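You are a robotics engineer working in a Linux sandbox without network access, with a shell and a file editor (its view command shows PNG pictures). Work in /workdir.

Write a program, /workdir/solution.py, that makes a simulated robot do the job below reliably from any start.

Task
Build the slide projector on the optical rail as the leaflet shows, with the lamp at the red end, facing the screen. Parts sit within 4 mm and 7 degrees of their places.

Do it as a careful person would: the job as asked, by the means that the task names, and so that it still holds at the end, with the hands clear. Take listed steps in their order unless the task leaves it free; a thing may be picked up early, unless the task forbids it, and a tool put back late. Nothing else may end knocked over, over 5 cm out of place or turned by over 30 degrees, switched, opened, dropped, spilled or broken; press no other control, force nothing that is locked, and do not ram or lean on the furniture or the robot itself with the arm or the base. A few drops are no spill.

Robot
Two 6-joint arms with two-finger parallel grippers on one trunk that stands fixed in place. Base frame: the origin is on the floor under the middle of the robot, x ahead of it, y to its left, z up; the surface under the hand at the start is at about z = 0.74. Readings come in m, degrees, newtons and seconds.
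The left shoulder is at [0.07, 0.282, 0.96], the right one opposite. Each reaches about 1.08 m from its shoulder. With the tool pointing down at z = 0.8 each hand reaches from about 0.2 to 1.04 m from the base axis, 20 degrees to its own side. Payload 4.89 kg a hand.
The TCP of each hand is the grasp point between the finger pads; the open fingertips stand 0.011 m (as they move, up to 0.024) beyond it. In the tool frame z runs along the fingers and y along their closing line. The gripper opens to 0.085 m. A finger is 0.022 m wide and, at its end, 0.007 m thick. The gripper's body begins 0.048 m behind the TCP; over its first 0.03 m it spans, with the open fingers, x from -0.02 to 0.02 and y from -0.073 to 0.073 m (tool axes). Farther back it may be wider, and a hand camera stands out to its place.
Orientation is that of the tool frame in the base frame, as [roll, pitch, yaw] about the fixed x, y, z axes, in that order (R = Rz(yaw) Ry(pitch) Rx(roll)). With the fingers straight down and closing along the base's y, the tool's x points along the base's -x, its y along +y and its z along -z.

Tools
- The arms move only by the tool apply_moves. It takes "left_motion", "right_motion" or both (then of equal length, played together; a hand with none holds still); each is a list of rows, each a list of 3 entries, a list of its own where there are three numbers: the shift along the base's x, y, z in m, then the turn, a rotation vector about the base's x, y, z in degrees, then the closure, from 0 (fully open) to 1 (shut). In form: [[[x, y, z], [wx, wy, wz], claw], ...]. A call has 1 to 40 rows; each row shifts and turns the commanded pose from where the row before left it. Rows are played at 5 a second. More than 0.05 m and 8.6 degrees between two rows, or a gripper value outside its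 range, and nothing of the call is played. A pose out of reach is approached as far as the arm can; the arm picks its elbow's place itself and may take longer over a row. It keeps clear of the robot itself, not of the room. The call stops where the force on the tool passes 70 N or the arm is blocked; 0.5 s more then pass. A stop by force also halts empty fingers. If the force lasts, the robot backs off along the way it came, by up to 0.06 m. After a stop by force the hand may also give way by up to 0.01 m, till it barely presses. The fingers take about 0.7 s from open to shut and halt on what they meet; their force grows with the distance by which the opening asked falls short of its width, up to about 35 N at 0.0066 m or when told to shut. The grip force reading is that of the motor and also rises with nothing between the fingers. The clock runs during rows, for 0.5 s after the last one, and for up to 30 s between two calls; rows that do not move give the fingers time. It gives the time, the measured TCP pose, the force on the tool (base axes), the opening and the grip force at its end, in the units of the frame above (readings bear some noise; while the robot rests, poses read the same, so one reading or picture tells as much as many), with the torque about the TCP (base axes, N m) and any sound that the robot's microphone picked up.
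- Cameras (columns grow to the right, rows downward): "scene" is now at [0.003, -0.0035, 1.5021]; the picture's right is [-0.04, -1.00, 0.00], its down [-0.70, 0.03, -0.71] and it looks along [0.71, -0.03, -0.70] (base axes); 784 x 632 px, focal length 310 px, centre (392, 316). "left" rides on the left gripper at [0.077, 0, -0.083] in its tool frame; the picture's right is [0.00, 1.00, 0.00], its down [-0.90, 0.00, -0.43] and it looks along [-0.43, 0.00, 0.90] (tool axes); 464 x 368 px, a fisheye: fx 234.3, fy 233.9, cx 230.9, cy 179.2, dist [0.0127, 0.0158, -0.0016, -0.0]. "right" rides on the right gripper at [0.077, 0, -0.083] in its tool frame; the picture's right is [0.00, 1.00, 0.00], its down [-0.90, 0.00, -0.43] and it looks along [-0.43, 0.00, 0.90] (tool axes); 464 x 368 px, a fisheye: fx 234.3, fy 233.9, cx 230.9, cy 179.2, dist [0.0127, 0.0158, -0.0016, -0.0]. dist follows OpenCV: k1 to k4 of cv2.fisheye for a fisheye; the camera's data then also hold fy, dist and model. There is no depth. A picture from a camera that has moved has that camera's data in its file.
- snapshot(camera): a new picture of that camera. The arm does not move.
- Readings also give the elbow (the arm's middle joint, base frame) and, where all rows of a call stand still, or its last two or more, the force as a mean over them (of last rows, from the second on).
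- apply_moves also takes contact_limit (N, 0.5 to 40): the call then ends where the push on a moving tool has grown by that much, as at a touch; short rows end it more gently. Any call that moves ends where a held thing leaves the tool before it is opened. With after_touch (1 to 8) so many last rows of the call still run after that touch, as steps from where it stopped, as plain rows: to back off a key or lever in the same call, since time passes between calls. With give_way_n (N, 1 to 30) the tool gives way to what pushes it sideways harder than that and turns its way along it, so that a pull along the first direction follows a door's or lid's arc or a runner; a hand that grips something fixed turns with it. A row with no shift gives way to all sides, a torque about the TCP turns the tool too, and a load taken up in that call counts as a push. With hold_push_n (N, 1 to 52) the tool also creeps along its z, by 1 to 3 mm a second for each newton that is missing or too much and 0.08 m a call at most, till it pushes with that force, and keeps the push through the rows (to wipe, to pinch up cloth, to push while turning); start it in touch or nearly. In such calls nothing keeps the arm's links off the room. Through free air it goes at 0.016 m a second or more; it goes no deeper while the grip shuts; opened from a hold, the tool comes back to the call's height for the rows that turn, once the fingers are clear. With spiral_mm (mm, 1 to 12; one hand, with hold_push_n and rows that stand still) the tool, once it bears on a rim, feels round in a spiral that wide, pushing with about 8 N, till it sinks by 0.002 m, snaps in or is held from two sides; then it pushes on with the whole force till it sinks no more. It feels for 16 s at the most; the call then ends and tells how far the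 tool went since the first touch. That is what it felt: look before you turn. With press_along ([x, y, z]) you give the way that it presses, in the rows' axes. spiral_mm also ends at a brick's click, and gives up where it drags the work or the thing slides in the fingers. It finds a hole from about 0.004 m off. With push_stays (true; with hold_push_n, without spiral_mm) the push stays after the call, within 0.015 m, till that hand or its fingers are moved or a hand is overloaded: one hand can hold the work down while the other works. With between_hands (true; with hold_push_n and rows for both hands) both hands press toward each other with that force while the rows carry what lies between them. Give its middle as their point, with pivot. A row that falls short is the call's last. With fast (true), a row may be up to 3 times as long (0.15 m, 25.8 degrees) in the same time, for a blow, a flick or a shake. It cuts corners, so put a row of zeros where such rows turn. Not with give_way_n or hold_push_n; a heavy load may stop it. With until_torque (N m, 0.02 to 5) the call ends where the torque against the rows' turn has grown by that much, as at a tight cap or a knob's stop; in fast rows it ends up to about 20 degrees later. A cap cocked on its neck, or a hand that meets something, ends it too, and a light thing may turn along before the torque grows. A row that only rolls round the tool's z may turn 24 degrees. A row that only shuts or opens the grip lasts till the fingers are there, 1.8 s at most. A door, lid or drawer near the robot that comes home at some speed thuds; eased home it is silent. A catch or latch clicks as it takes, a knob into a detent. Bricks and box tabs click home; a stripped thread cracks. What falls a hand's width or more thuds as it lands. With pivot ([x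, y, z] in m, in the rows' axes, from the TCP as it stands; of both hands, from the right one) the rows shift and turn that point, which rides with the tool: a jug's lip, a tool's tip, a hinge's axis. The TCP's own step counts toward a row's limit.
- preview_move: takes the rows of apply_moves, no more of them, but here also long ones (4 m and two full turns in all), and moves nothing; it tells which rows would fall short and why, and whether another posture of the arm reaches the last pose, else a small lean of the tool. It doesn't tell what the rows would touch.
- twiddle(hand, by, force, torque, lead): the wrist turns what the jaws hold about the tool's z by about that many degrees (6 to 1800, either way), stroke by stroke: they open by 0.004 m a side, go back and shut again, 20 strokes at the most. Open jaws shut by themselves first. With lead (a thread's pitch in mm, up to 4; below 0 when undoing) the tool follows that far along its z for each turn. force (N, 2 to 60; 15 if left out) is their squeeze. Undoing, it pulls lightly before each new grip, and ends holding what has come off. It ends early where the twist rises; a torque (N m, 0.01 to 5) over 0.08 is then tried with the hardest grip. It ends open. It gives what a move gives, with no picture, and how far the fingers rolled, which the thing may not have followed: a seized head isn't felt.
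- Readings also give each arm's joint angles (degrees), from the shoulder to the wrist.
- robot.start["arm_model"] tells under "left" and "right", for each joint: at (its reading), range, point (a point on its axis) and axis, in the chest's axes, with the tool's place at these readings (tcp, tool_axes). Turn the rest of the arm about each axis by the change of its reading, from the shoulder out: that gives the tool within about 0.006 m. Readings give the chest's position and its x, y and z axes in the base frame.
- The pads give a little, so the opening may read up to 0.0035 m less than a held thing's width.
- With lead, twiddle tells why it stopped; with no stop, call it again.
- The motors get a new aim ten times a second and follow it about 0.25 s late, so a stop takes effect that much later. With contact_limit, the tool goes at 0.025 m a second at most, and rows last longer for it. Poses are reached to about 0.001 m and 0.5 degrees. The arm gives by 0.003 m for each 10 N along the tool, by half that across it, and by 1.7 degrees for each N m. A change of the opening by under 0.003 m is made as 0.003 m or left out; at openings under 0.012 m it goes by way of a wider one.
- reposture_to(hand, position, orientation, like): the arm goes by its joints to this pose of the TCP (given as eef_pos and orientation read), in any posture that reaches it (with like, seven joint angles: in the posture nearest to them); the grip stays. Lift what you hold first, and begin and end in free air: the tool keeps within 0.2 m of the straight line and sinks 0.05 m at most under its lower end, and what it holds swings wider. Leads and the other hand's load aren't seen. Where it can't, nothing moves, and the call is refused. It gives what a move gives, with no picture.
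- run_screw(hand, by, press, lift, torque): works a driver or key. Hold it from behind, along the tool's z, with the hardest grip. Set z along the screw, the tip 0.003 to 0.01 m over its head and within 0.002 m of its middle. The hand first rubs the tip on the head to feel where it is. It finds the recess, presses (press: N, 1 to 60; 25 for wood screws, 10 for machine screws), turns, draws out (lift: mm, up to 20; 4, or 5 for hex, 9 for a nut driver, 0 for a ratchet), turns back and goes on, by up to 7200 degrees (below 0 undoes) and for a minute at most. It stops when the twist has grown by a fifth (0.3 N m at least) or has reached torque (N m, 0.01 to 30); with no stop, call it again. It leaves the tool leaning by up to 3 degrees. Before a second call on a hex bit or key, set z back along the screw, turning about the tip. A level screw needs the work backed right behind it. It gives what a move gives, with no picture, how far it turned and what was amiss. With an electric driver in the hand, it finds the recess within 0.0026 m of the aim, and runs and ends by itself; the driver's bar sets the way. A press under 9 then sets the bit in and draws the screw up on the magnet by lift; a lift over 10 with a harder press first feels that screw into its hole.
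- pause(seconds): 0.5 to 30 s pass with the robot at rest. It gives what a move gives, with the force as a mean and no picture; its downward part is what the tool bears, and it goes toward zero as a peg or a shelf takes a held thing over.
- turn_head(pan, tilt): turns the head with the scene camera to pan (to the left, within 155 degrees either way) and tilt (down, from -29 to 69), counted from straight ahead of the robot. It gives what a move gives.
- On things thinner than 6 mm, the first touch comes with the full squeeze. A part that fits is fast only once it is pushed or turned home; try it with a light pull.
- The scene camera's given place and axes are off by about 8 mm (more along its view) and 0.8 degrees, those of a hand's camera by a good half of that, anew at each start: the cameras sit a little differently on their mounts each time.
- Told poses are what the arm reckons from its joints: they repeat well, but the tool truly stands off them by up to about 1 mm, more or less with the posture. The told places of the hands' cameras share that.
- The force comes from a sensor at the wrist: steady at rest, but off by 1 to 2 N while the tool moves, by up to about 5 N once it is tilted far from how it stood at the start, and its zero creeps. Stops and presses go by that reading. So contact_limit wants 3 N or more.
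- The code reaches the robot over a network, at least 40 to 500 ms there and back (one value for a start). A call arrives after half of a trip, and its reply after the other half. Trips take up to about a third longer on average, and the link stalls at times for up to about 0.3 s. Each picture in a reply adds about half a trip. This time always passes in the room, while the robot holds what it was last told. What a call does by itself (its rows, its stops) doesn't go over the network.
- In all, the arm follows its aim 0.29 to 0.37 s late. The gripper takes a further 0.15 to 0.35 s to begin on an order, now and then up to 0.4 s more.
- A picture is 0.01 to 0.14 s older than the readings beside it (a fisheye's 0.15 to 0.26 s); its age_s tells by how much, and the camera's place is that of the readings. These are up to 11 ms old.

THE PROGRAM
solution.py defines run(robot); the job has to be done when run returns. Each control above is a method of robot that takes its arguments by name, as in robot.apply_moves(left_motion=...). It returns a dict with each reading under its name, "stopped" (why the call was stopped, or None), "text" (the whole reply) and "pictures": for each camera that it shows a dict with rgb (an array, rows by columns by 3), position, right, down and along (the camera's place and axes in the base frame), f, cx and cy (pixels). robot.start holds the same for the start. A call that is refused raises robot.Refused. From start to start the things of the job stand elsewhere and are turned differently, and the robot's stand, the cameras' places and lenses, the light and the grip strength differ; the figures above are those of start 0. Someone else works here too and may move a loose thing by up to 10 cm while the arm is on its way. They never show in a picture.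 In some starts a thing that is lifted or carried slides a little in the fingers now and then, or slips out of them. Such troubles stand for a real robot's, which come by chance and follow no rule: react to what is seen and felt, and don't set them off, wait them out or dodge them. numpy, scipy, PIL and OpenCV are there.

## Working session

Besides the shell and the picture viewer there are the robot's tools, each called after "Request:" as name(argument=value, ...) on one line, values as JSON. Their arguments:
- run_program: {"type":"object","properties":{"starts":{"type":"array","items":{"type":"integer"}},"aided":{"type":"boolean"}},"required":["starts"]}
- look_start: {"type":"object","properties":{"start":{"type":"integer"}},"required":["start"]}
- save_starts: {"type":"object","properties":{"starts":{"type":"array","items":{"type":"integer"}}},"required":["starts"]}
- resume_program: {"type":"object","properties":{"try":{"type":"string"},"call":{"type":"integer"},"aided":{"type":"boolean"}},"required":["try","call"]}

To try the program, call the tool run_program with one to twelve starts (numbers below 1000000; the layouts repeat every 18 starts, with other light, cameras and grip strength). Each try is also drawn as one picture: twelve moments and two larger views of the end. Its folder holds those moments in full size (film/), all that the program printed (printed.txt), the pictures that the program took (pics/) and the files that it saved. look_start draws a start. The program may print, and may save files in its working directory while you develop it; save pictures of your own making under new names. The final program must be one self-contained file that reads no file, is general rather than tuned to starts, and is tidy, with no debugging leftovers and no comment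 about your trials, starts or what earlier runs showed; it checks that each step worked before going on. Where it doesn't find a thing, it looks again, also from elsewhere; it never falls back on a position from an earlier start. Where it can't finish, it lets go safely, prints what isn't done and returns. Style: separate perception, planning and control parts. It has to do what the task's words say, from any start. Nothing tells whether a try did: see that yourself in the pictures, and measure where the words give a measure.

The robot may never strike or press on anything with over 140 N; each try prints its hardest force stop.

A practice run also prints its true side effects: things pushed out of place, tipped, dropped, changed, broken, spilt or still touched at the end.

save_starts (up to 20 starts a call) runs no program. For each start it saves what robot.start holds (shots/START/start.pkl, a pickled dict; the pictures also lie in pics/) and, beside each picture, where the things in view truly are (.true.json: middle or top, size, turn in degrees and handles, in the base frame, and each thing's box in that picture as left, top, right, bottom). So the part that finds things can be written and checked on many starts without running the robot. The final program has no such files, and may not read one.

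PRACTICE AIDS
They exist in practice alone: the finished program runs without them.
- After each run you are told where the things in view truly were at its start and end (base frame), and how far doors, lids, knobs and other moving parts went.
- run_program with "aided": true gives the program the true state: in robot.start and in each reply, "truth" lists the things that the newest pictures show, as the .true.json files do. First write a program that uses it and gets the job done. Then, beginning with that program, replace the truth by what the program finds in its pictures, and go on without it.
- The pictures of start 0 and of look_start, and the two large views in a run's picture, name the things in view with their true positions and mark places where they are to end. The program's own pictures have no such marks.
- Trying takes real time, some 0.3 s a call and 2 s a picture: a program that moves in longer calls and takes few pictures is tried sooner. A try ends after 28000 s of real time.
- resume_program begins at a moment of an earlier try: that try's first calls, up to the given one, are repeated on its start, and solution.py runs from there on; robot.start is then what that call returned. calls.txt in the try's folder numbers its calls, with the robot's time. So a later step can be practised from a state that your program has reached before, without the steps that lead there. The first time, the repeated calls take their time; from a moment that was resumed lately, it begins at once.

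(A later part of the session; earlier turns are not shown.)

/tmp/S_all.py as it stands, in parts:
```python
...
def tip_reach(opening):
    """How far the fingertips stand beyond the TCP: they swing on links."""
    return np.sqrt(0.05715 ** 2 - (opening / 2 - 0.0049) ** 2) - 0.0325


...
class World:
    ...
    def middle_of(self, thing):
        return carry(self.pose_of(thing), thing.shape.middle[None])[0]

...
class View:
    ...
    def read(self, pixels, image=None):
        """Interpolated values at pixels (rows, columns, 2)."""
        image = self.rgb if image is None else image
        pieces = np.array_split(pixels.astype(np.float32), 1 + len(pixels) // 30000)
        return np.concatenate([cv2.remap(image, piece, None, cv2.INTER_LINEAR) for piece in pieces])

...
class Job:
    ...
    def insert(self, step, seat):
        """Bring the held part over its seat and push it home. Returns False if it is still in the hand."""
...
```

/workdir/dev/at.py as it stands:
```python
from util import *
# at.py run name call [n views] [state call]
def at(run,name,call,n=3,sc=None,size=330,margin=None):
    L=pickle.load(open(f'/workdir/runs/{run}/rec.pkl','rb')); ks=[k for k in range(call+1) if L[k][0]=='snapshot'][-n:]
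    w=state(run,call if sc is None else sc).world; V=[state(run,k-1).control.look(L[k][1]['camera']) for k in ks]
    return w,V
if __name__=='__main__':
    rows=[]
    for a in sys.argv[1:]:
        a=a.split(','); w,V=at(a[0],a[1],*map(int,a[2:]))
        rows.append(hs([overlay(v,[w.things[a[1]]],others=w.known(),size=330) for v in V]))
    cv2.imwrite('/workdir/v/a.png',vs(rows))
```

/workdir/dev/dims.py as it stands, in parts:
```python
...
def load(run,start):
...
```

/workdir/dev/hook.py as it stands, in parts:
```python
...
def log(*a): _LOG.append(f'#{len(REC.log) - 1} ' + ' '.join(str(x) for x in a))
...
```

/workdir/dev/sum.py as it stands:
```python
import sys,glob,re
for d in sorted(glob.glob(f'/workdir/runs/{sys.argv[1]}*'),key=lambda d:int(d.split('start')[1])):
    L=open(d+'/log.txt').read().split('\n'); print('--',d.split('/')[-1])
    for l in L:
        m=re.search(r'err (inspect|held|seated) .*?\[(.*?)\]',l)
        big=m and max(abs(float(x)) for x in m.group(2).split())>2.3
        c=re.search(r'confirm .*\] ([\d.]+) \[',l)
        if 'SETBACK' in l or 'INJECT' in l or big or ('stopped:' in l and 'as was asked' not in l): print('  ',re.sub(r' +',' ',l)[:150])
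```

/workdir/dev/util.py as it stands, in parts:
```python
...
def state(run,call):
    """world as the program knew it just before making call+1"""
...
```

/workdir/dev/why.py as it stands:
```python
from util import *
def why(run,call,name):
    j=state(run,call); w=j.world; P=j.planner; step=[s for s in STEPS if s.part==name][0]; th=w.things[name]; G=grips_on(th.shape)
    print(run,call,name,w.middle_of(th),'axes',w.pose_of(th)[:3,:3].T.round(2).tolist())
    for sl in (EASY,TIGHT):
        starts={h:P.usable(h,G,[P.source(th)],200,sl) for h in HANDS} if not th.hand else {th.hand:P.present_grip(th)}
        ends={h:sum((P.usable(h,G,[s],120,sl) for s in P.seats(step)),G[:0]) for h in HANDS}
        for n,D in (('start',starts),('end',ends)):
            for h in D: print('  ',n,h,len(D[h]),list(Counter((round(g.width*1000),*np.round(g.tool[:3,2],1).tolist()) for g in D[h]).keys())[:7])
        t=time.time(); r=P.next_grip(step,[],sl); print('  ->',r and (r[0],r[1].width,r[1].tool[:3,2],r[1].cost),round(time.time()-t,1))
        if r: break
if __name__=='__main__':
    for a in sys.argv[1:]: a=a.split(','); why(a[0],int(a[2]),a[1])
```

Request:
run_program(starts=[8,12,17,14,15,16,11,0], aided=true)

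```text
start 8: the program ran to its end; ended at 1287 s after 451 calls; force stops 0; side effects: none; picture: runs/013_start8/film.png
truly, at the start (base frame, m): optical rail middle [0.846, -0.057, 0.766], turned -45.0 degrees; projector lamp middle [0.998, 0.186, 0.774], turned 131.0 degrees; slot holder middle [0.806, 0.21, 0.793], turned -90.0 degrees; slot holder middle [0.936, 0.309, 0.793], turned -90.0 degrees; projection screen middle [0.806, 0.31, 0.807], turned -90.0 degrees; colour filter middle [0.837, -0.386, 0.776], turned -91.0 degrees; arrow slide middle [0.836, -0.451, 0.776], turned -91.0 degrees; mounted lens middle [0.837, -0.321, 0.776], turned -91.0 degrees; optics post tray middle [0.876, 0.26, 0.753], turned -90.0 degrees; optics mount tray middle [0.877, -0.386, 0.751], turned -91.0 degrees
truly, at the end (base frame, m): optical rail middle [0.846, -0.057, 0.766], turned -45.0 degrees; projector lamp middle [0.759, 0.03, 0.815], turned -45.0 degrees; slot holder middle [0.877, -0.089, 0.812], turned 134.0 degrees; slot holder middle [0.821, -0.032, 0.812], turned 134.0 degrees; projection screen middle [1.035, -0.014, 0.746], turned -172.0 degrees; colour filter middle [0.837, -0.386, 0.776], turned -91.0 degrees; arrow slide middle [0.836, -0.451, 0.776], turned -91.0 degrees; mounted lens middle [0.837, -0.321, 0.776], turned -91.0 degrees; empty can middle [0.46, -0.76, 0.957], turned 180.0 degrees; empty can middle [0.545, -0.76, 0.957], turned 180.0 degrees; white player clock key middle [0.545, 0.66, 0.786], slid to -0.0 (shut 0.0, open 0.003); clock reset key middle [0.6, 0.66, 0.783], slid to -0.0 (shut 0.0, open 0.003)
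truly, parts that move: white player clock key slides from 0 (shut) to 3 (open) mm: -0 at the start, -0 to -0 on the way, -0 at the end; clock reset key slides from 0 (shut) to 3 (open) mm: -0 at the start, -0 to -0 on the way, -0 at the end; black player clock key slides from 0 (shut) to 3 (open) mm: -0 at the start, -0 to -0 on the way, -0 at the end
Setback: the lamp slipped out of the fingers
Setback: the first holder slipped out of the fingers
Setback: the screen slipped out of the fingers
Setback: no grip leads the screen to its seat
Setback: no grip leads the screen to its seat
Setback: no grip leads the screen to its seat
Setback: no grip leads the screen to its seat
Setback: no grip leads the screen to its seat
Setback: no grip leads the screen to its seat
Setback: no grip leads the screen to its seat
Not done, not in place: screen, colour filter, arrow slide, lens
calls 449 pics 174 cpu 70 time 1287.1

start 12: the program ran to its end; ended at 1193 s after 380 calls; force stops 0; side effects: none; picture: runs/013_start12/film.png
truly, at the start (base frame, m): optical rail middle [0.904, 0.097, 0.766], turned 141.0 degrees; projector lamp middle [1.031, 0.408, 0.771], turned -175.0 degrees; slot holder middle [0.822, 0.382, 0.793], turned -89.0 degrees; slot holder middle [0.949, 0.484, 0.793], turned -89.0 degrees; projection screen middle [0.819, 0.481, 0.807], turned -89.0 degrees; colour filter middle [0.845, -0.183, 0.776], turned -93.0 degrees; arrow slide middle [0.841, -0.247, 0.776], turned -93.0 degrees; mounted lens middle [0.848, -0.118, 0.776], turned -93.0 degrees; white player clock key middle [0.545, 0.86, 0.786], slid to -0.0 (shut 0.0, open 0.003); chess clock middle [0.6, 0.86, 0.752], turned 180.0 degrees
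truly, at the end (base frame, m): optical rail middle [0.904, 0.097, 0.766], turned 141.0 degrees; projector lamp middle [0.999, 0.02, 0.815], turned 141.0 degrees; slot holder middle [0.869, 0.126, 0.812], turned 141.0 degrees; slot holder middle [0.931, 0.075, 0.812], turned 141.0 degrees; projection screen middle [0.799, 0.183, 0.826], turned -39.0 degrees; colour filter middle [0.984, 0.032, 0.853], turned -39.0 degrees; arrow slide middle [0.931, 0.076, 0.851], turned -39.0 degrees; mounted lens middle [0.869, 0.126, 0.851], turned -39.0 degrees; empty can middle [0.46, -0.56, 0.957], turned 180.0 degrees; empty can middle [0.545, -0.56, 0.957], turned 180.0 degrees
truly, parts that move: white player clock key slides from 0 (shut) to 3 (open) mm: -0 at the start, -0 to -0 on the way, -0 at the end; sandwich press switch turns from -7 (shut) to 7 (open) degrees: -7 at the start, -7 to -7 on the way, -7 at the end; black player clock key slides from 0 (shut) to 3 (open) mm: -0 at the start, -0 to -0 on the way, -0 at the end
Setback: the lamp slipped out of the fingers
Setback: the arrow slide slipped out of the fingers
The projector is built.
calls 378 pics 131 cpu 45 time 1193.1

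start 17: the program ran to its end; ended at 1270 s after 462 calls; force stops 0; side effects: none; picture: runs/013_start17/film.png
truly, at the start (base frame, m): optical rail middle [0.79, 0.078, 0.766], turned -113.0 degrees; projector lamp middle [0.933, 0.289, 0.775], turned -62.0 degrees; slot holder middle [0.767, 0.342, 0.793], turned -89.0 degrees; slot holder middle [0.896, 0.443, 0.793], turned -89.0 degrees; projection screen middle [0.766, 0.442, 0.807], turned -89.0 degrees; colour filter middle [0.794, -0.249, 0.776], turned -92.0 degrees; arrow slide middle [0.792, -0.314, 0.776], turned -92.0 degrees; mounted lens middle [0.795, -0.184, 0.776], turned -92.0 degrees; optics mount tray middle [0.834, -0.25, 0.751], turned -92.0 degrees; empty can middle [0.495, -0.61, 0.957], turned 180.0 degrees
truly, at the end (base frame, m): optical rail middle [0.79, 0.078, 0.766], turned -113.0 degrees; projector lamp middle [0.839, 0.191, 0.815], turned -113.0 degrees; slot holder middle [0.772, 0.037, 0.812], turned -113.0 degrees; slot holder middle [0.804, 0.11, 0.812], turned -112.0 degrees; projection screen middle [0.737, -0.046, 0.826], turned -113.0 degrees; colour filter middle [0.831, 0.173, 0.851], turned 66.0 degrees; arrow slide middle [0.804, 0.111, 0.851], turned 68.0 degrees; mounted lens middle [0.772, 0.036, 0.851], turned -113.0 degrees; empty can middle [0.41, -0.61, 0.957], turned 180.0 degrees; empty can middle [0.495, -0.61, 0.957], turned 180.0 degrees
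truly, parts that move: sandwich press switch turns from -7 (shut) to 7 (open) degrees: -7 at the start, -7 to -7 on the way, -7 at the end; black player clock key slides from 0 (shut) to 3 (open) mm: -0 at the start, -0 to -0 on the way, -0 at the end; clock reset key slides from 0 (shut) to 3 (open) mm: -0 at the start, -0 to -0 on the way, -0 at the end
Setback: the lamp slipped out of the fingers
Setback: the screen slipped out of the fingers
Setback: the colour filter slipped out of the fingers
Setback: the arrow slide slipped out of the fingers
The projector is built.
calls 459 pics 161 cpu 60 time 1270.3

start 14: the program ran to its end; ended at 1520 s after 553 calls; force stops 0; side effects: none; picture: runs/013_start14/film.png
truly, at the start (base frame, m): optical rail middle [0.786, 0.066, 0.766], turned -21.0 degrees; projector lamp middle [0.85, 0.321, 0.796], turned -89.0 degrees; slot holder middle [0.72, 0.321, 0.793], turned -89.0 degrees; slot holder middle [0.848, 0.423, 0.793], turned -89.0 degrees; projection screen middle [0.718, 0.421, 0.807], turned -89.0 degrees; colour filter middle [0.735, -0.244, 0.776], turned -89.0 degrees; arrow slide middle [0.736, -0.309, 0.776], turned -89.0 degrees; mounted lens middle [0.734, -0.179, 0.776], turned -89.0 degrees; optics post tray middle [0.789, 0.372, 0.753], turned -89.0 degrees; optics mount tray middle [0.775, -0.244, 0.751], turned -89.0 degrees
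truly, at the end (base frame, m): optical rail middle [0.786, 0.066, 0.766], turned -21.0 degrees; projector lamp middle [0.671, 0.111, 0.815], turned -21.0 degrees; slot holder middle [0.828, 0.05, 0.812], turned 159.0 degrees; slot holder middle [0.754, 0.079, 0.812], turned -21.0 degrees; projection screen middle [0.912, 0.018, 0.826], turned 159.0 degrees; colour filter middle [0.772, -0.044, 0.742], turned 78.0 degrees; arrow slide middle [0.736, -0.309, 0.776], turned -89.0 degrees; mounted lens middle [0.734, -0.179, 0.776], turned -89.0 degrees; empty can middle [0.445, -0.61, 0.957], turned 180.0 degrees; empty can middle [0.36, -0.61, 0.957], turned 180.0 degrees
truly, parts that move: sandwich press switch turns from -7 (shut) to 7 (open) degrees: -7 at the start, -7 to -7 on the way, -7 at the end; black player clock key slides from 0 (shut) to 3 (open) mm: -0 at the start, -0 to -0 on the way, -0 at the end
Setback: the first holder slipped out of the fingers
Setback: the screen slipped out of the fingers
Setback: the colour filter slipped out of the fingers
Setback: the fingers did not close on the colour filter as they should
Setback: the fingers did not close on the colour filter as they should
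Setback: the fingers did not close on the colour filter as they should
Setback: the colour filter slipped out of the fingers
Setback: the fingers did not close on the colour filter as they should
Setback: the fingers did not close on the colour filter as they should
Setback: the fingers did not close on the colour filter as they should
Not done, not in place: colour filter, arrow slide, lens
calls 550 pics 198 cpu 68 time 1520.0

start 15: the program ran to its end; ended at 937 s after 340 calls; force stops 0; side effects: none; picture: runs/013_start15/film.png
truly, at the start (base frame, m): optical rail middle [0.801, 0.08, 0.766], turned -3.0 degrees; projector lamp middle [0.841, 0.352, 0.796], turned -94.0 degrees; slot holder middle [0.711, 0.363, 0.793], turned -94.0 degrees; slot holder middle [0.848, 0.454, 0.793], turned -94.0 degrees; projection screen middle [0.718, 0.463, 0.807], turned -94.0 degrees; colour filter middle [0.744, -0.23, 0.776], turned -91.0 degrees; arrow slide middle [0.743, -0.295, 0.776], turned -91.0 degrees; mounted lens middle [0.745, -0.165, 0.776], turned -91.0 degrees; optics mount tray middle [0.784, -0.231, 0.751], turned -91.0 degrees; optics post tray middle [0.785, 0.408, 0.753], turned -94.0 degrees
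truly, at the end (base frame, m): optical rail middle [0.801, 0.08, 0.766], turned -3.0 degrees; projector lamp middle [0.679, 0.086, 0.815], turned -3.0 degrees; slot holder middle [0.847, 0.077, 0.812], turned 177.0 degrees; slot holder middle [0.766, 0.082, 0.812], turned 177.0 degrees; projection screen middle [0.936, 0.072, 0.826], turned 177.0 degrees; colour filter middle [0.698, 0.085, 0.851], turned 177.0 degrees; arrow slide middle [0.766, 0.082, 0.851], turned -3.0 degrees; mounted lens middle [0.847, 0.078, 0.851], turned 177.0 degrees; empty can middle [0.445, -0.61, 0.957], turned 180.0 degrees; empty can middle [0.36, -0.61, 0.957], turned 180.0 degrees
truly, parts that move: sandwich press switch turns from -7 (shut) to 7 (open) degrees: -7 at the start, -7 to -7 on the way, -7 at the end; black player clock key slides from 0 (shut) to 3 (open) mm: -0 at the start, -0 to -0 on the way, -0 at the end; clock reset key slides from 0 (shut) to 3 (open) mm: -0 at the start, -0 to -0 on the way, -0 at the end; white player clock key slides from 0 (shut) to 3 (open) mm: -0 at the start, -0 to -0 on the way, -0 at the end
Setback: the colour filter slipped out of the fingers
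Setback: the lens slipped out of the fingers
The projector is built.
calls 337 pics 124 cpu 33 time 937.0

start 16: the program ran to its end; ended at 1133 s after 416 calls; force stops 0; side effects: none; picture: runs/013_start16/film.png
truly, at the start (base frame, m): optical rail middle [0.816, 0.02, 0.766], turned 164.0 degrees; projector lamp middle [0.832, 0.326, 0.796], turned -93.0 degrees; slot holder middle [0.702, 0.335, 0.793], turned -93.0 degrees; slot holder middle [0.838, 0.428, 0.793], turned -93.0 degrees; projection screen middle [0.708, 0.435, 0.807], turned -93.0 degrees; colour filter middle [0.74, -0.298, 0.776], turned -90.0 degrees; arrow slide middle [0.74, -0.363, 0.776], turned -90.0 degrees; mounted lens middle [0.74, -0.233, 0.776], turned -90.0 degrees; optics post tray middle [0.775, 0.381, 0.753], turned -93.0 degrees; optics mount tray middle [0.78, -0.298, 0.751], turned -90.0 degrees
truly, at the end (base frame, m): optical rail middle [0.816, 0.02, 0.766], turned 164.0 degrees; projector lamp middle [0.934, -0.015, 0.815], turned 164.0 degrees; slot holder middle [0.85, 0.011, 0.812], turned 164.0 degrees; slot holder middle [0.773, 0.032, 0.812], turned 164.0 degrees; projection screen middle [0.686, 0.058, 0.826], turned 164.0 degrees; colour filter middle [0.915, -0.009, 0.851], turned 163.0 degrees; arrow slide middle [0.849, 0.011, 0.851], turned -16.0 degrees; mounted lens middle [0.772, 0.032, 0.851], turned -16.0 degrees; empty can middle [0.445, -0.66, 0.957], turned 180.0 degrees; empty can middle [0.36, -0.66, 0.957], turned 180.0 degrees
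truly, parts that move: sandwich press switch turns from -7 (shut) to 7 (open) degrees: -7 at the start, -7 to -7 on the way, -7 at the end; black player clock key slides from 0 (shut) to 3 (open) mm: -0 at the start, -0 to -0 on the way, -0 at the end; clock reset key slides from 0 (shut) to 3 (open) mm: -0 at the start, -0 to -0 on the way, -0 at the end; white player clock key slides from 0 (shut) to 3 (open) mm: -0 at the start, -0 to -0 on the way, -0 at the end
Setback: the lamp slipped out of the fingers
Setback: the screen slipped out of the fingers
Setback: the colour filter slipped out of the fingers
The projector is built.
calls 413 pics 144 cpu 44 time 1132.8

start 11: the program ran to its end; ended at 946 s after 335 calls; force stops 0; side effects: op lamp on the floor; picture: runs/013_start11/film.png
truly, at the start (base frame, m): optical rail middle [0.77, 0.031, 0.766], turned -14.0 degrees; projector lamp middle [0.834, 0.296, 0.796], turned -93.0 degrees; slot holder middle [0.705, 0.306, 0.793], turned -93.0 degrees; slot holder middle [0.84, 0.398, 0.793], turned -93.0 degrees; projection screen middle [0.71, 0.406, 0.807], turned -93.0 degrees; colour filter middle [0.732, -0.294, 0.776], turned -89.0 degrees; arrow slide middle [0.733, -0.359, 0.776], turned -89.0 degrees; mounted lens middle [0.732, -0.229, 0.776], turned -89.0 degrees; optics post tray middle [0.777, 0.352, 0.753], turned -93.0 degrees; optics mount tray middle [0.772, -0.293, 0.751], turned -89.0 degrees
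truly, at the end (base frame, m): optical rail middle [0.77, 0.031, 0.766], turned -14.0 degrees; projector lamp middle [0.562, 0.004, 0.051], turned -109.0 degrees; slot holder middle [0.705, 0.306, 0.793], turned -93.0 degrees; slot holder middle [0.84, 0.398, 0.793], turned -93.0 degrees; projection screen middle [0.71, 0.406, 0.807], turned -93.0 degrees; colour filter middle [0.732, -0.294, 0.776], turned -89.0 degrees; arrow slide middle [0.733, -0.359, 0.776], turned -89.0 degrees; mounted lens middle [0.732, -0.229, 0.776], turned -89.0 degrees; empty can middle [0.445, -0.66, 0.957], turned 180.0 degrees; empty can middle [0.36, -0.66, 0.957], turned 180.0 degrees
truly, parts that move: sandwich press switch turns from -7 (shut) to 7 (open) degrees: -7 at the start, -7 to -7 on the way, -7 at the end
Setback: the lamp slipped out of the fingers
Setback: the lamp is not to be seen
Setback: the lamp is not to be seen
Setback: the lamp is not to be seen
Setback: the lamp is not to be seen
Setback: the lamp is not to be seen
Setback: the lamp is not to be seen
Setback: the lamp is not to be seen
Not done, not in place: lamp, first holder, second holder, screen, colour filter, arrow slide, lens
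calls 335 pics 145 cpu 126 time 945.9

start 0: the program ran to its end; ended at 1340 s after 456 calls; force stops 0; side effects: none; picture: runs/013_start0/film.png
truly, at the start (base frame, m): optical rail middle [0.855, 0.003, 0.766], turned -8.0 degrees; projector lamp middle [0.973, 0.327, 0.771], turned -141.0 degrees; slot holder middle [0.763, 0.266, 0.793], turned -90.0 degrees; slot holder middle [0.894, 0.366, 0.793], turned -90.0 degrees; projection screen middle [0.764, 0.366, 0.807], turned -90.0 degrees; colour filter middle [0.769, -0.302, 0.776], turned -94.0 degrees; arrow slide middle [0.765, -0.367, 0.776], turned -94.0 degrees; mounted lens middle [0.774, -0.238, 0.776], turned -94.0 degrees; optics post tray middle [0.834, 0.316, 0.753], turned -90.0 degrees; optics mount tray middle [0.809, -0.305, 0.751], turned -94.0 degrees; black player clock key middle [0.605, 0.71, 0.786], slid to -0.0 (shut 0.0, open 0.003); clock reset key middle [0.55, 0.71, 0.783], slid to -0.0 (shut 0.0, open 0.003)
truly, at the end (base frame, m): optical rail middle [0.855, 0.003, 0.766], turned -8.0 degrees; projector lamp middle [0.733, 0.02, 0.815], turned -8.0 degrees; slot holder middle [0.9, -0.003, 0.812], turned 172.0 degrees; slot holder middle [0.821, 0.008, 0.812], turned 172.0 degrees; projection screen middle [0.795, -0.106, 0.746], turned 179.0 degrees; colour filter middle [0.769, -0.302, 0.776], turned -94.0 degrees; arrow slide middle [0.765, -0.367, 0.776], turned -94.0 degrees; mounted lens middle [0.774, -0.238, 0.776], turned -94.0 degrees; empty can middle [0.41, -0.71, 0.957], turned 180.0 degrees; empty can middle [0.495, -0.71, 0.957], turned 180.0 degrees; white player clock key middle [0.495, 0.71, 0.786], slid to -0.0 (shut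 0.0, open 0.003)
truly, parts that move: black player clock key slides from 0 (shut) to 3 (open) mm: -0 at the start, -0 to -0 on the way, -0 at the end; clock reset key slides from 0 (shut) to 3 (open) mm: -0 at the start, -0 to -0 on the way, -0 at the end; white player clock key slides from 0 (shut) to 3 (open) mm: -0 at the start, -0 to -0 on the way, -0 at the end
Setback: the lamp slipped out of the fingers
Setback: the left arm stopped on its way: stopped in row 6 (left hand): the force on the tool changed by as much as was asked; the commanded pose now lies on the row's line, as far along as the tool got
Setback: the left arm stopped on its way: stopped in row 6 (left hand): the force on the tool changed by as much as was asked; the commanded pose now lies on the row's line, as far along as the tool got
Setback: the first holder had to be put down
Setback: the left arm stopped on its way: injected
Setback: the left arm stopped on its way: stopped in row 5 (left hand): the force on the tool changed by as much as was asked; the commanded pose now lies on the row's line, as far along as the tool got
Setback: the screen had to be put down
Setback: no grip leads the screen to its seat
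Setback: no grip leads the screen to its seat
Setback: no grip leads the screen to its seat
Setback: no grip leads the screen to its seat
Setback: no grip leads the screen to its seat
Not done, not in place: screen, colour filter, arrow slide, lens
calls 454 pics 174 cpu 65 time 1340.2
```

```bash
cd /workdir && python3 dev/sum.py 013 | grep -v "slipped\|not to be seen\|no grip" | cut -c1-130; F='confirm\|err held\|=====\|search'; sed -n '/INJECT colour/,$p' runs/013_start14/log.txt | grep -v "$F" | sed 's/Slack.*//; s/  */ /g' | cut -c1-130 | head -40; echo; sed -n '/===== first/,$p' runs/013_start0/log.txt | grep -v "$F" | sed 's/Slack.*//; s/  */ /g' | cut -c1-150 | head -64
```

```text
-- 013_start0
   #55 INJECT lamp [0.9619, 0.3284, 0.8344] 0.0
   #56 apply_moves stopped: []
   #138 INJECT first holder [0.8936, 0.3533, 0.8553] 0.0601
   #139 apply_moves stopped: []
   #142 SETBACK the left arm stopped on its way: stopped in row 6 (left hand): the force on the tool changed by as much as was ask
   #157 SETBACK the left arm stopped on its way: stopped in row 6 (left hand): the force on the tool changed by as much as was ask
   #173 SETBACK the first holder had to be put down
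   #275 INJECT screen [0.9901, -0.0146, 0.89] 0.08
   #276 apply_moves stopped: []
   #276 SETBACK the left arm stopped on its way: injected
   #291 SETBACK the left arm stopped on its way: stopped in row 5 (left hand): the force on the tool changed by as much as was ask
   #307 SETBACK the screen had to be put down
   #336 err inspect screen [332.5 -62.8 2.1] yaw -132.6 179.0 tilt 90.7 93
   #365 err inspect screen [332.2 -62.1 1.5] yaw -35.6 179.0 tilt 90.6 93
   #394 err inspect screen [332. -56.5 -0.9] yaw -61.4 179.0 tilt 100.8 93
   #423 err inspect screen [332.2 -62.6 2.1] yaw -66.3 179.0 tilt 90.7 93
   #452 err inspect screen [332.3 -61.7 1.6] yaw -53.0 179.0 tilt 91.2 93
-- 013_start8
   #54 INJECT lamp [0.9889, 0.1582, 0.876] 0.0
   #55 apply_moves stopped: []
   #136 INJECT first holder [0.9368, 0.2958, 0.8635] 0.0
   #137 apply_moves stopped: []
   #235 INJECT screen [0.9224, -0.0823, 0.9752] 0.0
   #236 apply_moves stopped: []
-- 013_start11
   #51 INJECT lamp [0.6954, 0.1059, 0.9155] 0.0
   #52 apply_moves stopped: ['heard: thud, thud']
-- 013_start12
   #70 INJECT lamp [0.9899, 0.0081, 0.9504] 0.0
   #71 apply_moves stopped: []
   #257 INJECT colour filter [0.9778, 0.0358, 0.907] 0.0501
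   #258 apply_moves stopped: []
   #263 err seated colour filter [ 0.2 0.1 -3.2] yaw -39.1 -39.0 tilt 0.8 1
   #279 INJECT arrow slide [0.8238, -0.2469, 0.8491] 0.0
   #280 apply_moves stopped: []
   #327 err held arrow slide [ 0.6 0.3 -2.7] yaw -40.2 -40.0 tilt 0.1 1
   #333 err seated arrow slide [-0.1 -0. -3.7] yaw -39.2 -39.0 tilt 0.1 0
-- 013_start14
   #50 INJECT lamp [0.8497, 0.3261, 0.8609] 0.04
   #51 apply_moves stopped: []
   #80 INJECT first holder [0.7912, 0.2023, 0.9549] 0.0
   #81 apply_moves stopped: []
   #194 INJECT screen [0.793, 0.3252, 0.8857] 0.0
   #195 apply_moves stopped: []
   #278 INJECT colour filter [0.69, 0.1018, 0.9524] 0.0
   #279 apply_moves stopped: []
   #315 SETBACK the fingers did not close on the colour filter as they should
   #353 SETBACK the fingers did not close on the colour filter as they should
   #389 apply_moves stopped: ['stopped in row 1 (left hand): the held thing left the tool; the commanded pose is now the measured 
   #391 SETBACK the fingers did not close on the colour filter as they should
   #431 apply_moves stopped: ['heard: thud, thud', 'stopped in row 23 (left hand): the held thing left the tool; the commanded pos
   #469 SETBACK the fingers did not close on the colour filter as they should
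   #507 SETBACK the fingers did not close on the colour filter as they should
   #547 SETBACK the fingers did not close on the colour filter as they should
-- 013_start15
   #121 INJECT second holder [0.8317, 0.0758, 0.8633] 0.06
   #122 apply_moves stopped: []
   #183 INJECT colour filter [0.7079, 0.0639, 0.9497] 0.0
   #184 apply_moves stopped: []
   #251 INJECT arrow slide [0.7422, -0.2915, 0.8263] 0.0501
   #252 apply_moves stopped: []
   #294 INJECT lens [0.8466, 0.0781, 0.9144] 0.0
   #295 apply_moves stopped: []
-- 013_start16
   #51 INJECT lamp [0.8754, 0.2287, 0.9373] 0.0
   #52 apply_moves stopped: []
   #175 INJECT second holder [0.7601, 0.0364, 0.8586] 0.0601
   #176 apply_moves stopped: []
   #206 INJECT screen [0.7076, 0.4352, 0.9102] 0.0
   #207 apply_moves stopped: []
   #273 INJECT colour filter [0.8999, -0.0763, 0.9838] 0.0
   #274 apply_moves stopped: []
-- 013_start17
   #55 apply_moves stopped: ['stopped in row 10 (left hand): the held thing left the tool; the commanded pose is now the measured 
   #134 INJECT first holder [0.896, 0.4289, 0.8412] 0.06
   #135 apply_moves stopped: []
   #195 INJECT screen [0.7887, 0.1845, 1.0057] 0.0
   #196 apply_moves stopped: []
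   #278 INJECT colour filter [0.7926, -0.2431, 0.8528] 0.0
   #279 apply_moves stopped: []
   #347 INJECT arrow slide [0.8034, 0.1092, 0.9531] 0.0
   #348 apply_moves stopped: []
#278 INJECT colour filter [0.69, 0.1018, 0.9524] 0.0
#279 apply_moves stopped: []
#279 SETBACK the colour filter slipped out of the fingers
#309 err inspect colour filter [-0. -0. 0.6] yaw 125.6 180.0 tilt 89.6 90
#309 grip left 0.05 [-1. 0. -0.] [0.0198 0. 0.054 ] 1.8989390268432293 
#314 apply_moves stopped: ["stopped in row 13 (left hand): the force on the tool changed by as much as was asked; the commanded po
#315 SETBACK the fingers did not close on the colour filter as they should
#345 err inspect colour filter [ 0.1 -0.3 0.4] yaw 95.2 180.0 tilt 90.0 90
#345 grip left 0.05 [-0.9848 0. -0.1736] [0.0216 0. 0.0394] 2.2133075356392427 
#352 apply_moves stopped: ["stopped in row 12 (left hand): the force on the tool changed by as much as was asked; the commanded po
#353 SETBACK the fingers did not close on the colour filter as they should
#383 err inspect colour filter [ 0. -0.2 0.4] yaw 90.8 180.0 tilt 90.0 90
#383 grip left 0.062 [-1. 0. 0.] [ 0.0174 -0.0222 0.031 ] 2.9878859926294403 
#389 apply_moves stopped: ['stopped in row 1 (left hand): the held thing left the tool; the commanded pose is now the measured one
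#389 grasp left 0.062 0.0 [0.1, 1.1, 4.6] 17.3
#391 SETBACK the fingers did not close on the colour filter as they should
#421 err inspect colour filter [-0.5 -0.4 0.8] yaw -85.9 -177.0 tilt 90.0 90
#421 grip left 0.062 [1. 0. 0.] [-0.0171 0.012 0.031 ] 2.498458178960329 
#429 grasp left 0.062 0.0619 [1.2, 1.4, 1.5] 33.0
#430 grip right 0.004 [ 0. 0.342 -0.9397] [ 0. -0.023 0.077] 1.0676743409743226 
#431 apply_moves stopped: ['heard: thud, thud', 'stopped in row 23 (left hand): the held thing left the tool; the commanded pose i
#431 SETBACK the colour filter slipped out of the fingers
#461 err inspect colour filter [ 0.7 -1.5 0.9] yaw -4.4 77.0 tilt 90.0 90
#461 grip right 0.05 [1. 0. 0.] [-0.0198 0. 0.031 ] 1.5340504320188082 
#467 grasp right 0.05 0.0 [-1.5, 0.0, 10.9] 23.2
#469 SETBACK the fingers did not close on the colour filter as they should
#499 err inspect colour filter [ 0.1 -1.6 0.9] yaw -21.1 78.0 tilt 90.0 90
#499 grip right 0.05 [1. 0. 0.] [-0.0201 0. 0.0438] 1.6333332015088442 
#505 grasp right 0.05 0.0 [-0.7, 0.2, 9.7] 22.9
#507 SETBACK the fingers did not close on the colour filter as they should
#537 err inspect colour filter [ 0.9 -1. 1. ] yaw -88.8 78.0 tilt 89.9 90
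#537 grip right 0.05 [1. 0. 0.] [-0.0198 0. 0.01 ] 1.8467857679808426 
#545 grasp right 0.05 0.0 [-1.4, 1.2, 10.0] 22.9
#547 SETBACK the fingers did not close on the colour filter as they should

#132 err inspect first holder [-0.2 0.2 1.5] yaw 89.6 -90.0 tilt 0.1 0
#132 grip left 0.06 [ 0.1736 0. -0.9848] [-0.0132 0. 0.0779] 0.3464268915049863 
#138 grasp left 0.06 0.0601 [-0.9, -0.3, 0.5] 34.7
#138 INJECT first holder [0.8936, 0.3533, 0.8553] 0.0601
#139 apply_moves stopped: []
#142 apply_moves stopped: ["stopped in row 6 (left hand): the force on the tool changed by as much as was asked; the commanded pose now lies on the ro
#142 SETBACK the left arm stopped on its way: stopped in row 6 (left hand): the force on the tool changed by as much as was asked; the commanded pose 
#157 apply_moves stopped: ["stopped in row 6 (left hand): the force on the tool changed by as much as was asked; the commanded pose now lies on the ro
#157 SETBACK the left arm stopped on its way: stopped in row 6 (left hand): the force on the tool changed by as much as was asked; the commanded pose 
#173 SETBACK the first holder had to be put down
#203 err inspect first holder [-0.4 -0.1 0.5] yaw 161.3 0.0 tilt 89.9 90
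#203 grip left 0.06 [ 0.6428 0. -0.766 ] [-0.0193 0. 0.0932] 3.557705923476728 
#212 grasp left 0.06 0.0601 [3.1, -1.8, 0.7] 34.1
#219 held first holder {'first holder': [[144, 141], [114, 108]], 'rail': [[38, 38], [219, 219]]} [-0.8 -1.1 -0.5 -0.6 -0.7 0.1]
#222 held first holder {'first holder': [[136, 133], [114, 112]], 'rail': [[24, 24], [218, 218]]} [-0.1 0.3 0.2 -0. 0. -0. ]
#224 apply_moves stopped: ["stopped in row 19 (left hand): the force on the tool changed by as much as was asked; the commanded pose now lies on the r
#224 insert True [-0.0107 0.176 0.7147 0.0943 -0.0469 -0.2709] [2.8, -1.1, 1.5]
#228 seated (np.float64(0.0007919065238981737), np.float64(0.5074316930271469))
#228 err seated first holder [-0.8 0.2 0.7] yaw -8.1 172.0 tilt 0.1 0
#235 err inspect second holder [0.1 0.8 0.8] yaw 90.0 -90.0 tilt 0.3 0
#235 grip left 0.06 [ 0.342 0. -0.9397] [-0.006 0. 0.0786] 0.5428846736796755 
#241 grasp left 0.06 0.0601 [-1.7, -1.2, 1.2] 34.6
#248 held second holder {'second holder': [[159, 143], [115, 106]], 'rail': [[100, 100], [207, 207]]} [-0.3 1. -0. -0.1 -0.8 -0.3]
#251 held second holder {'second holder': [[159, 145], [115, 108]], 'rail': [[98, 98], [204, 204]]} [ 0.4 0.1 -0.1 0.2 0.1 0.1]
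#253 apply_moves stopped: ["stopped in row 21 (left hand): the force on the tool changed by as much as was asked; the commanded pose now lies on the r
#253 insert True [ 0.3124 0.6319 0.6075 0.1456 -0.3574 0.1383] [0.5, 0.5, 1.5]
#257 seated (np.float64(0.0005210931160367776), np.float64(0.21232493771869757))
#257 err seated second holder [-0.3 0.6 1.1] yaw -7.8 172.0 tilt 0.1 0
#264 err inspect screen [-0.9 0.6 0.2] yaw -90.0 -90.0 tilt 0.1 0
#264 grip left 0.08 [-0.6428 0. -0.766 ] [-0.0003 0. 0.0835] 1.807622992016836 
#272 grasp left 0.08 0.08 [-1.4, -3.0, 1.1] 35.1
#275 INJECT screen [0.9901, -0.0146, 0.89] 0.08
#276 apply_moves stopped: []
#276 SETBACK the left arm stopped on its way: injected
#291 apply_moves stopped: ["stopped in row 5 (left hand): the force on the tool changed by as much as was asked; the commanded pose now lies on the ro
#291 SETBACK the left arm stopped on its way: stopped in row 5 (left hand): the force on the tool changed by as much as was asked; the commanded pose 
#305 apply_moves stopped: ["stopped in row 27 (left hand): the force on the tool changed by as much as was asked; the commanded pose now lies on the r
#307 SETBACK the screen had to be put down
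#336 err inspect screen [332.5 -62.8 2.1] yaw -132.6 179.0 tilt 90.7 93
#336 SETBACK no grip leads the screen to its seat
#365 err inspect screen [332.2 -62.1 1.5] yaw -35.6 179.0 tilt 90.6 93
#365 SETBACK no grip leads the screen to its seat
#394 err inspect screen [332. -56.5 -0.9] yaw -61.4 179.0 tilt 100.8 93
#394 SETBACK no grip leads the screen to its seat
#423 err inspect screen [332.2 -62.6 2.1] yaw -66.3 179.0 tilt 90.7 93
#423 SETBACK no grip leads the screen to its seat
#452 err inspect screen [332.3 -61.7 1.6] yaw -53.0 179.0 tilt 91.2 93
#452 SETBACK no grip leads the screen to its seat
```

```bash
cd /workdir && sed -n '/===== colour/,/===== arrow/p' runs/013_start12/log.txt | sed 's/Slack.*//; s/  */ /g' | cut -c1-140 | tail -14; grep -h calibrated runs/013*/log.txt | cut -c1-90; cat > /tmp/t.py <<'EOF'
import sys,re; sys.path.insert(0,'/workdir/dev')
from util import *
L=pickle.load(open('/workdir/runs/013_start14/rec.pkl','rb'))
for k in (313,314,351,352,388,389,428,429,466,467):
    n,kw,r=L[k]; h='left' if 'left_motion' in kw else 'right'; o=r[h+'_opening']
    w=state('013_start14',k-1).world
    print(k,h,r[h+'_eef_pos'],o,'tipz',round(r[h+'_eef_pos'][2]-tip_reach(o),4),r[h+'_force'],w.middle_of(w.things['colour filter']))
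for d in sorted(glob.glob('/workdir/runs/01[23]*')):
    E=np.array([[float(x) for x in m.split()] for m in re.findall(r'err inspect .*?\[(.*?)\]',open(d+'/log.txt').read())]); E=E[abs(E).max(1)<8]
    F=np.array([[float(x) for x in m.split()] for m in re.findall(r'err held .*?\[(.*?)\]',open(d+'/log.txt').read())]).reshape(-1,3)
    print(d[-7:],'inspect',E.mean(0).round(1),E.std(0).round(1),'held',F.mean(0).round(1) if len(F) else '',F.std(0).round(1) if len(F) else '')
EOF
python3 /tmp/t.py; python3 dev/why.py "013_start8,screen,290"; python3 dev/at.py "013_start0,screen,336,3" "013_start8,screen,295,3" "013_start14,colour filter,312,4"
```

```text
#253 err held colour filter [-0.2 -0.1 -0.8] yaw -38.5 -38.0 tilt 0.8 0
#253 err held lamp [ 0.2 -0.3 -1.2] yaw 141.3 141.0 tilt 0.1 0
#256 confirm lamp [222. 215.] 0.93 [0.2 0.2]
#256 held colour filter {'colour filter': [[81, 77], [77, 75]], 'lamp': [[110, 107], [112, 108]]} [0.1 0.5 0. 0.3 0.4 0.4]
#256 err held colour filter [ 0.1 -0.1 -0.5] yaw -38.1 -38.0 tilt 0.5 1
#256 err held lamp [ 0.2 -0.4 -1.3] yaw 141.4 141.0 tilt 0.0 0
#257 INJECT colour filter [0.9778, 0.0358, 0.907] 0.0501
#258 apply_moves stopped: []
#258 insert True [-0.4255 0.2164 20.391 0.1675 0.2875 0.0877] [-0.1, -2.6, -1.1]
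#259 insert False [-0.5212 0.4484 -3.9117 0.0131 0.2907 -0.0393] [-0.7, -2.8, 0.9]
#263 confirm colour filter [90. 82.] 0.82 [4.1 0.9]
#263 seated (np.float64(0.0006801650790681453), np.float64(0.9236015553225773))
#263 err seated colour filter [ 0.2 0.1 -3.2] yaw -39.1 -39.0 tilt 0.8 1
#266 ===== arrow slide
#39 calibrated [array([-1.48  , -4.7608, -4.1066]), array([-0.116 , -2.9903, -4.3106])] [n
#39 calibrated [array([ 2.322 , -0.6374, -6.4949]), array([-1.2454, -0.1852, -2.8248])] [n
#40 calibrated [array([ 1.4644, -3.2773, -7.0243]), array([-1.2565,  0.2017, -1.63  ])] [n
#39 calibrated [array([-2.3103,  0.8514, 12.3547]), array([ 4.1716,  4.5156, -3.0235])] [n
#39 calibrated [array([ 0.3289, -0.7004, -8.2427]), array([-3.0642, -2.9647,  6.4683])] [n
#39 calibrated [array([-0.3005,  1.4   ,  3.7144]), array([ 0.0641, -1.2757, -9.5316])] [n
#39 calibrated [array([-0.9927, -0.6912,  3.2603]), array([ 1.7799, -2.5122, -2.9322])] [n
#40 calibrated [array([0.9707, 2.5784, 7.369 ]), array([-0.0954, -1.7774,  0.42  ])] [np.f
313 left [0.7243, 0.2074, 0.81] 0.0665 tipz 0.7929 [0.5, 1.4, -0.1] [0.7012 0.2057 0.7427]
314 left [0.7241, 0.2064, 0.7689] 0.0665 tipz 0.7518 [0.5, 1.5, -0.1] [0.7012 0.2057 0.7427]
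351 left [0.7177, 0.2069, 0.811] 0.0665 tipz 0.7939 [0.6, 1.5, -0.8] [0.7013 0.2057 0.7426]
352 left [0.7099, 0.2058, 0.77] 0.0665 tipz 0.7529 [0.9, 1.1, 0.2] [0.7013 0.2057 0.7426]
388 left [0.7006, 0.2278, 0.7595] 0.0785 tipz 0.7463 [0.5, 0.9, -0.6] [0.7011 0.2059 0.7426]
389 left [0.7009, 0.2278, 0.7676] 0.0 tipz 0.7432 [0.1, 1.1, 4.6] [0.7011 0.2059 0.7426]
428 left [0.6667, 0.2148, 0.7593] 0.0785 tipz 0.7461 [1.1, 1.2, -1.2] [0.6676 0.2026 0.7428]
429 left [0.6667, 0.2147, 0.7595] 0.0619 tipz 0.7411 [1.2, 1.4, 1.5] [0.6676 0.2026 0.7428]
466 right [0.7613, -0.0458, 0.7623] 0.0665 tipz 0.7452 [0.4, 0.5, 0.1] [ 0.7614 -0.0455  0.743 ]
467 right [0.7612, -0.0454, 0.7675] 0.0 tipz 0.7431 [-1.5, 0.0, 10.9] [ 0.7614 -0.0455  0.743 ]
start20 inspect [-0.  -0.6  0.1] [0.3 0.6 0.4] held [-0.2 -0.6  0.2] [0.4 0.3 0.5]
start22 inspect [0.1 0.3 0. ] [0.3 0.4 0.5] held [0.1 0.1 0.1] [0.2 0.4 0.3]
start23 inspect [ 0.2 -0.4 -0.4] [0.3 0.4 0.6] held [ 0.3 -0.1 -0.3] [0.4 0.3 0.3]
start24 inspect [ 0.1 -0.9  0.1] [0.4 0.6 0.4] held [ 0.  -0.7  0.3] [0.2 0.3 0.3]
start25 inspect [-0.3  0.3 -0.2] [0.4 0.3 0.4] held [-0.2  0.5 -0.7] [0.4 0.5 0.4]
start26 inspect [0.3 0.  0.1] [0.  0.1 0.1] held  
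start28 inspect [ 0.2  0.2 -0.2] [0.2 0.5 0.6] held [-0.3 -0.1 -0.4] [0.4 0.3 0.3]
start30 inspect [ 0.4 -0.8 -0.1] [0.3 0.8 0.4] held [ 0.1 -0.1  0.4] [0.3 0.4 0.3]
start31 inspect [ 0.1 -0.2 -0.3] [0.5 0.4 0.5] held [0.1 0.2 0. ] [0.2 0.4 0.4]
start35 inspect [-0.4  0.2 -0.7] [0.5 0.2 0.5] held [-0.1  0.2 -0.6] [0.3 0.4 0.5]
_start0 inspect [-0.3  0.5  0.9] [0.4 0.4 0.5] held [-0.2  0.3  0.7] [0.3 0.2 0.3]
start11 inspect [ 0.3  0.1 -0.4] [0. 0. 0.] held  
start12 inspect [ 0.1 -0.2 -0.8] [0.7 0.5 0.3] held [ 0.1  0.  -1. ] [0.3 0.4 0.6]
start14 inspect [ 0.1 -0.5  0.4] [0.4 0.6 0.6] held [ 0.4 -0.5  0.2] [0.4 0.4 0.6]
start15 inspect [ 0.1 -0.1 -0.9] [0.4 0.8 0.5] held [ 0.   0.2 -0.2] [0.4 0.3 0.3]
start16 inspect [-0.3  0.3 -0.1] [0.4 0.2 0.4] held [-0.1  0.5  0.1] [0.3 0.4 0.4]
start17 inspect [-0.3 -0.3 -0.1] [0.4 0.5 0.6] held [-0.3 -0.3  0.2] [0.3 0.4 0.4]
_start8 inspect [ 0.7  0.5 -0.5] [0.3 0.3 0.9] held [0.2 0.4 0.4] [0.3 0.3 0.4]
013_start8 290 screen [ 1.0372 -0.0142  0.7466] axes [[0.1, -0.01, 1.0], [0.15, -0.99, -0.02], [0.98, 0.15, -0.1]]
   start left 0 []
   start right 0 []
   end left 32 [(80, 0.8, 0.0, -0.6), (80, -0.8, 0.0, -0.6), (80, 0.6, 0.0, -0.8), (80, -0.6, 0.0, -0.8)]
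   end right 340 [(4, 0.0, -0.3, -0.9), (4, 0.0, 0.3, -0.9), (4, 0.0, 0.8, -0.6), (4, 0.0, -0.8, -0.6), (4, 0.0, -0.9, -0.5), (4, 0.0, 0.9, -0.5), (4, 0.0, 0.5, -0.9)]
  -> None 0.1
   start left 0 []
   start right 0 []
   end left 58 [(80, 0.8, 0.0, -0.6), (80, -0.8, 0.0, -0.6), (80, 0.6, 0.0, -0.8), (80, -0.6, 0.0, -0.8), (80, 0.9, 0.0, -0.5), (80, -0.9, 0.0, -0.5)]
   end right 358 [(4, 0.0, -0.3, -0.9), (4, 0.0, 0.3, -0.9), (4, 0.0, 0.8, -0.6), (4, 0.0, -0.8, -0.6), (4, 0.0, -0.9, -0.5), (4, 0.0, 0.9, -0.5), (4, 0.0, 0.5, -0.9)]
  -> None 0.1
```

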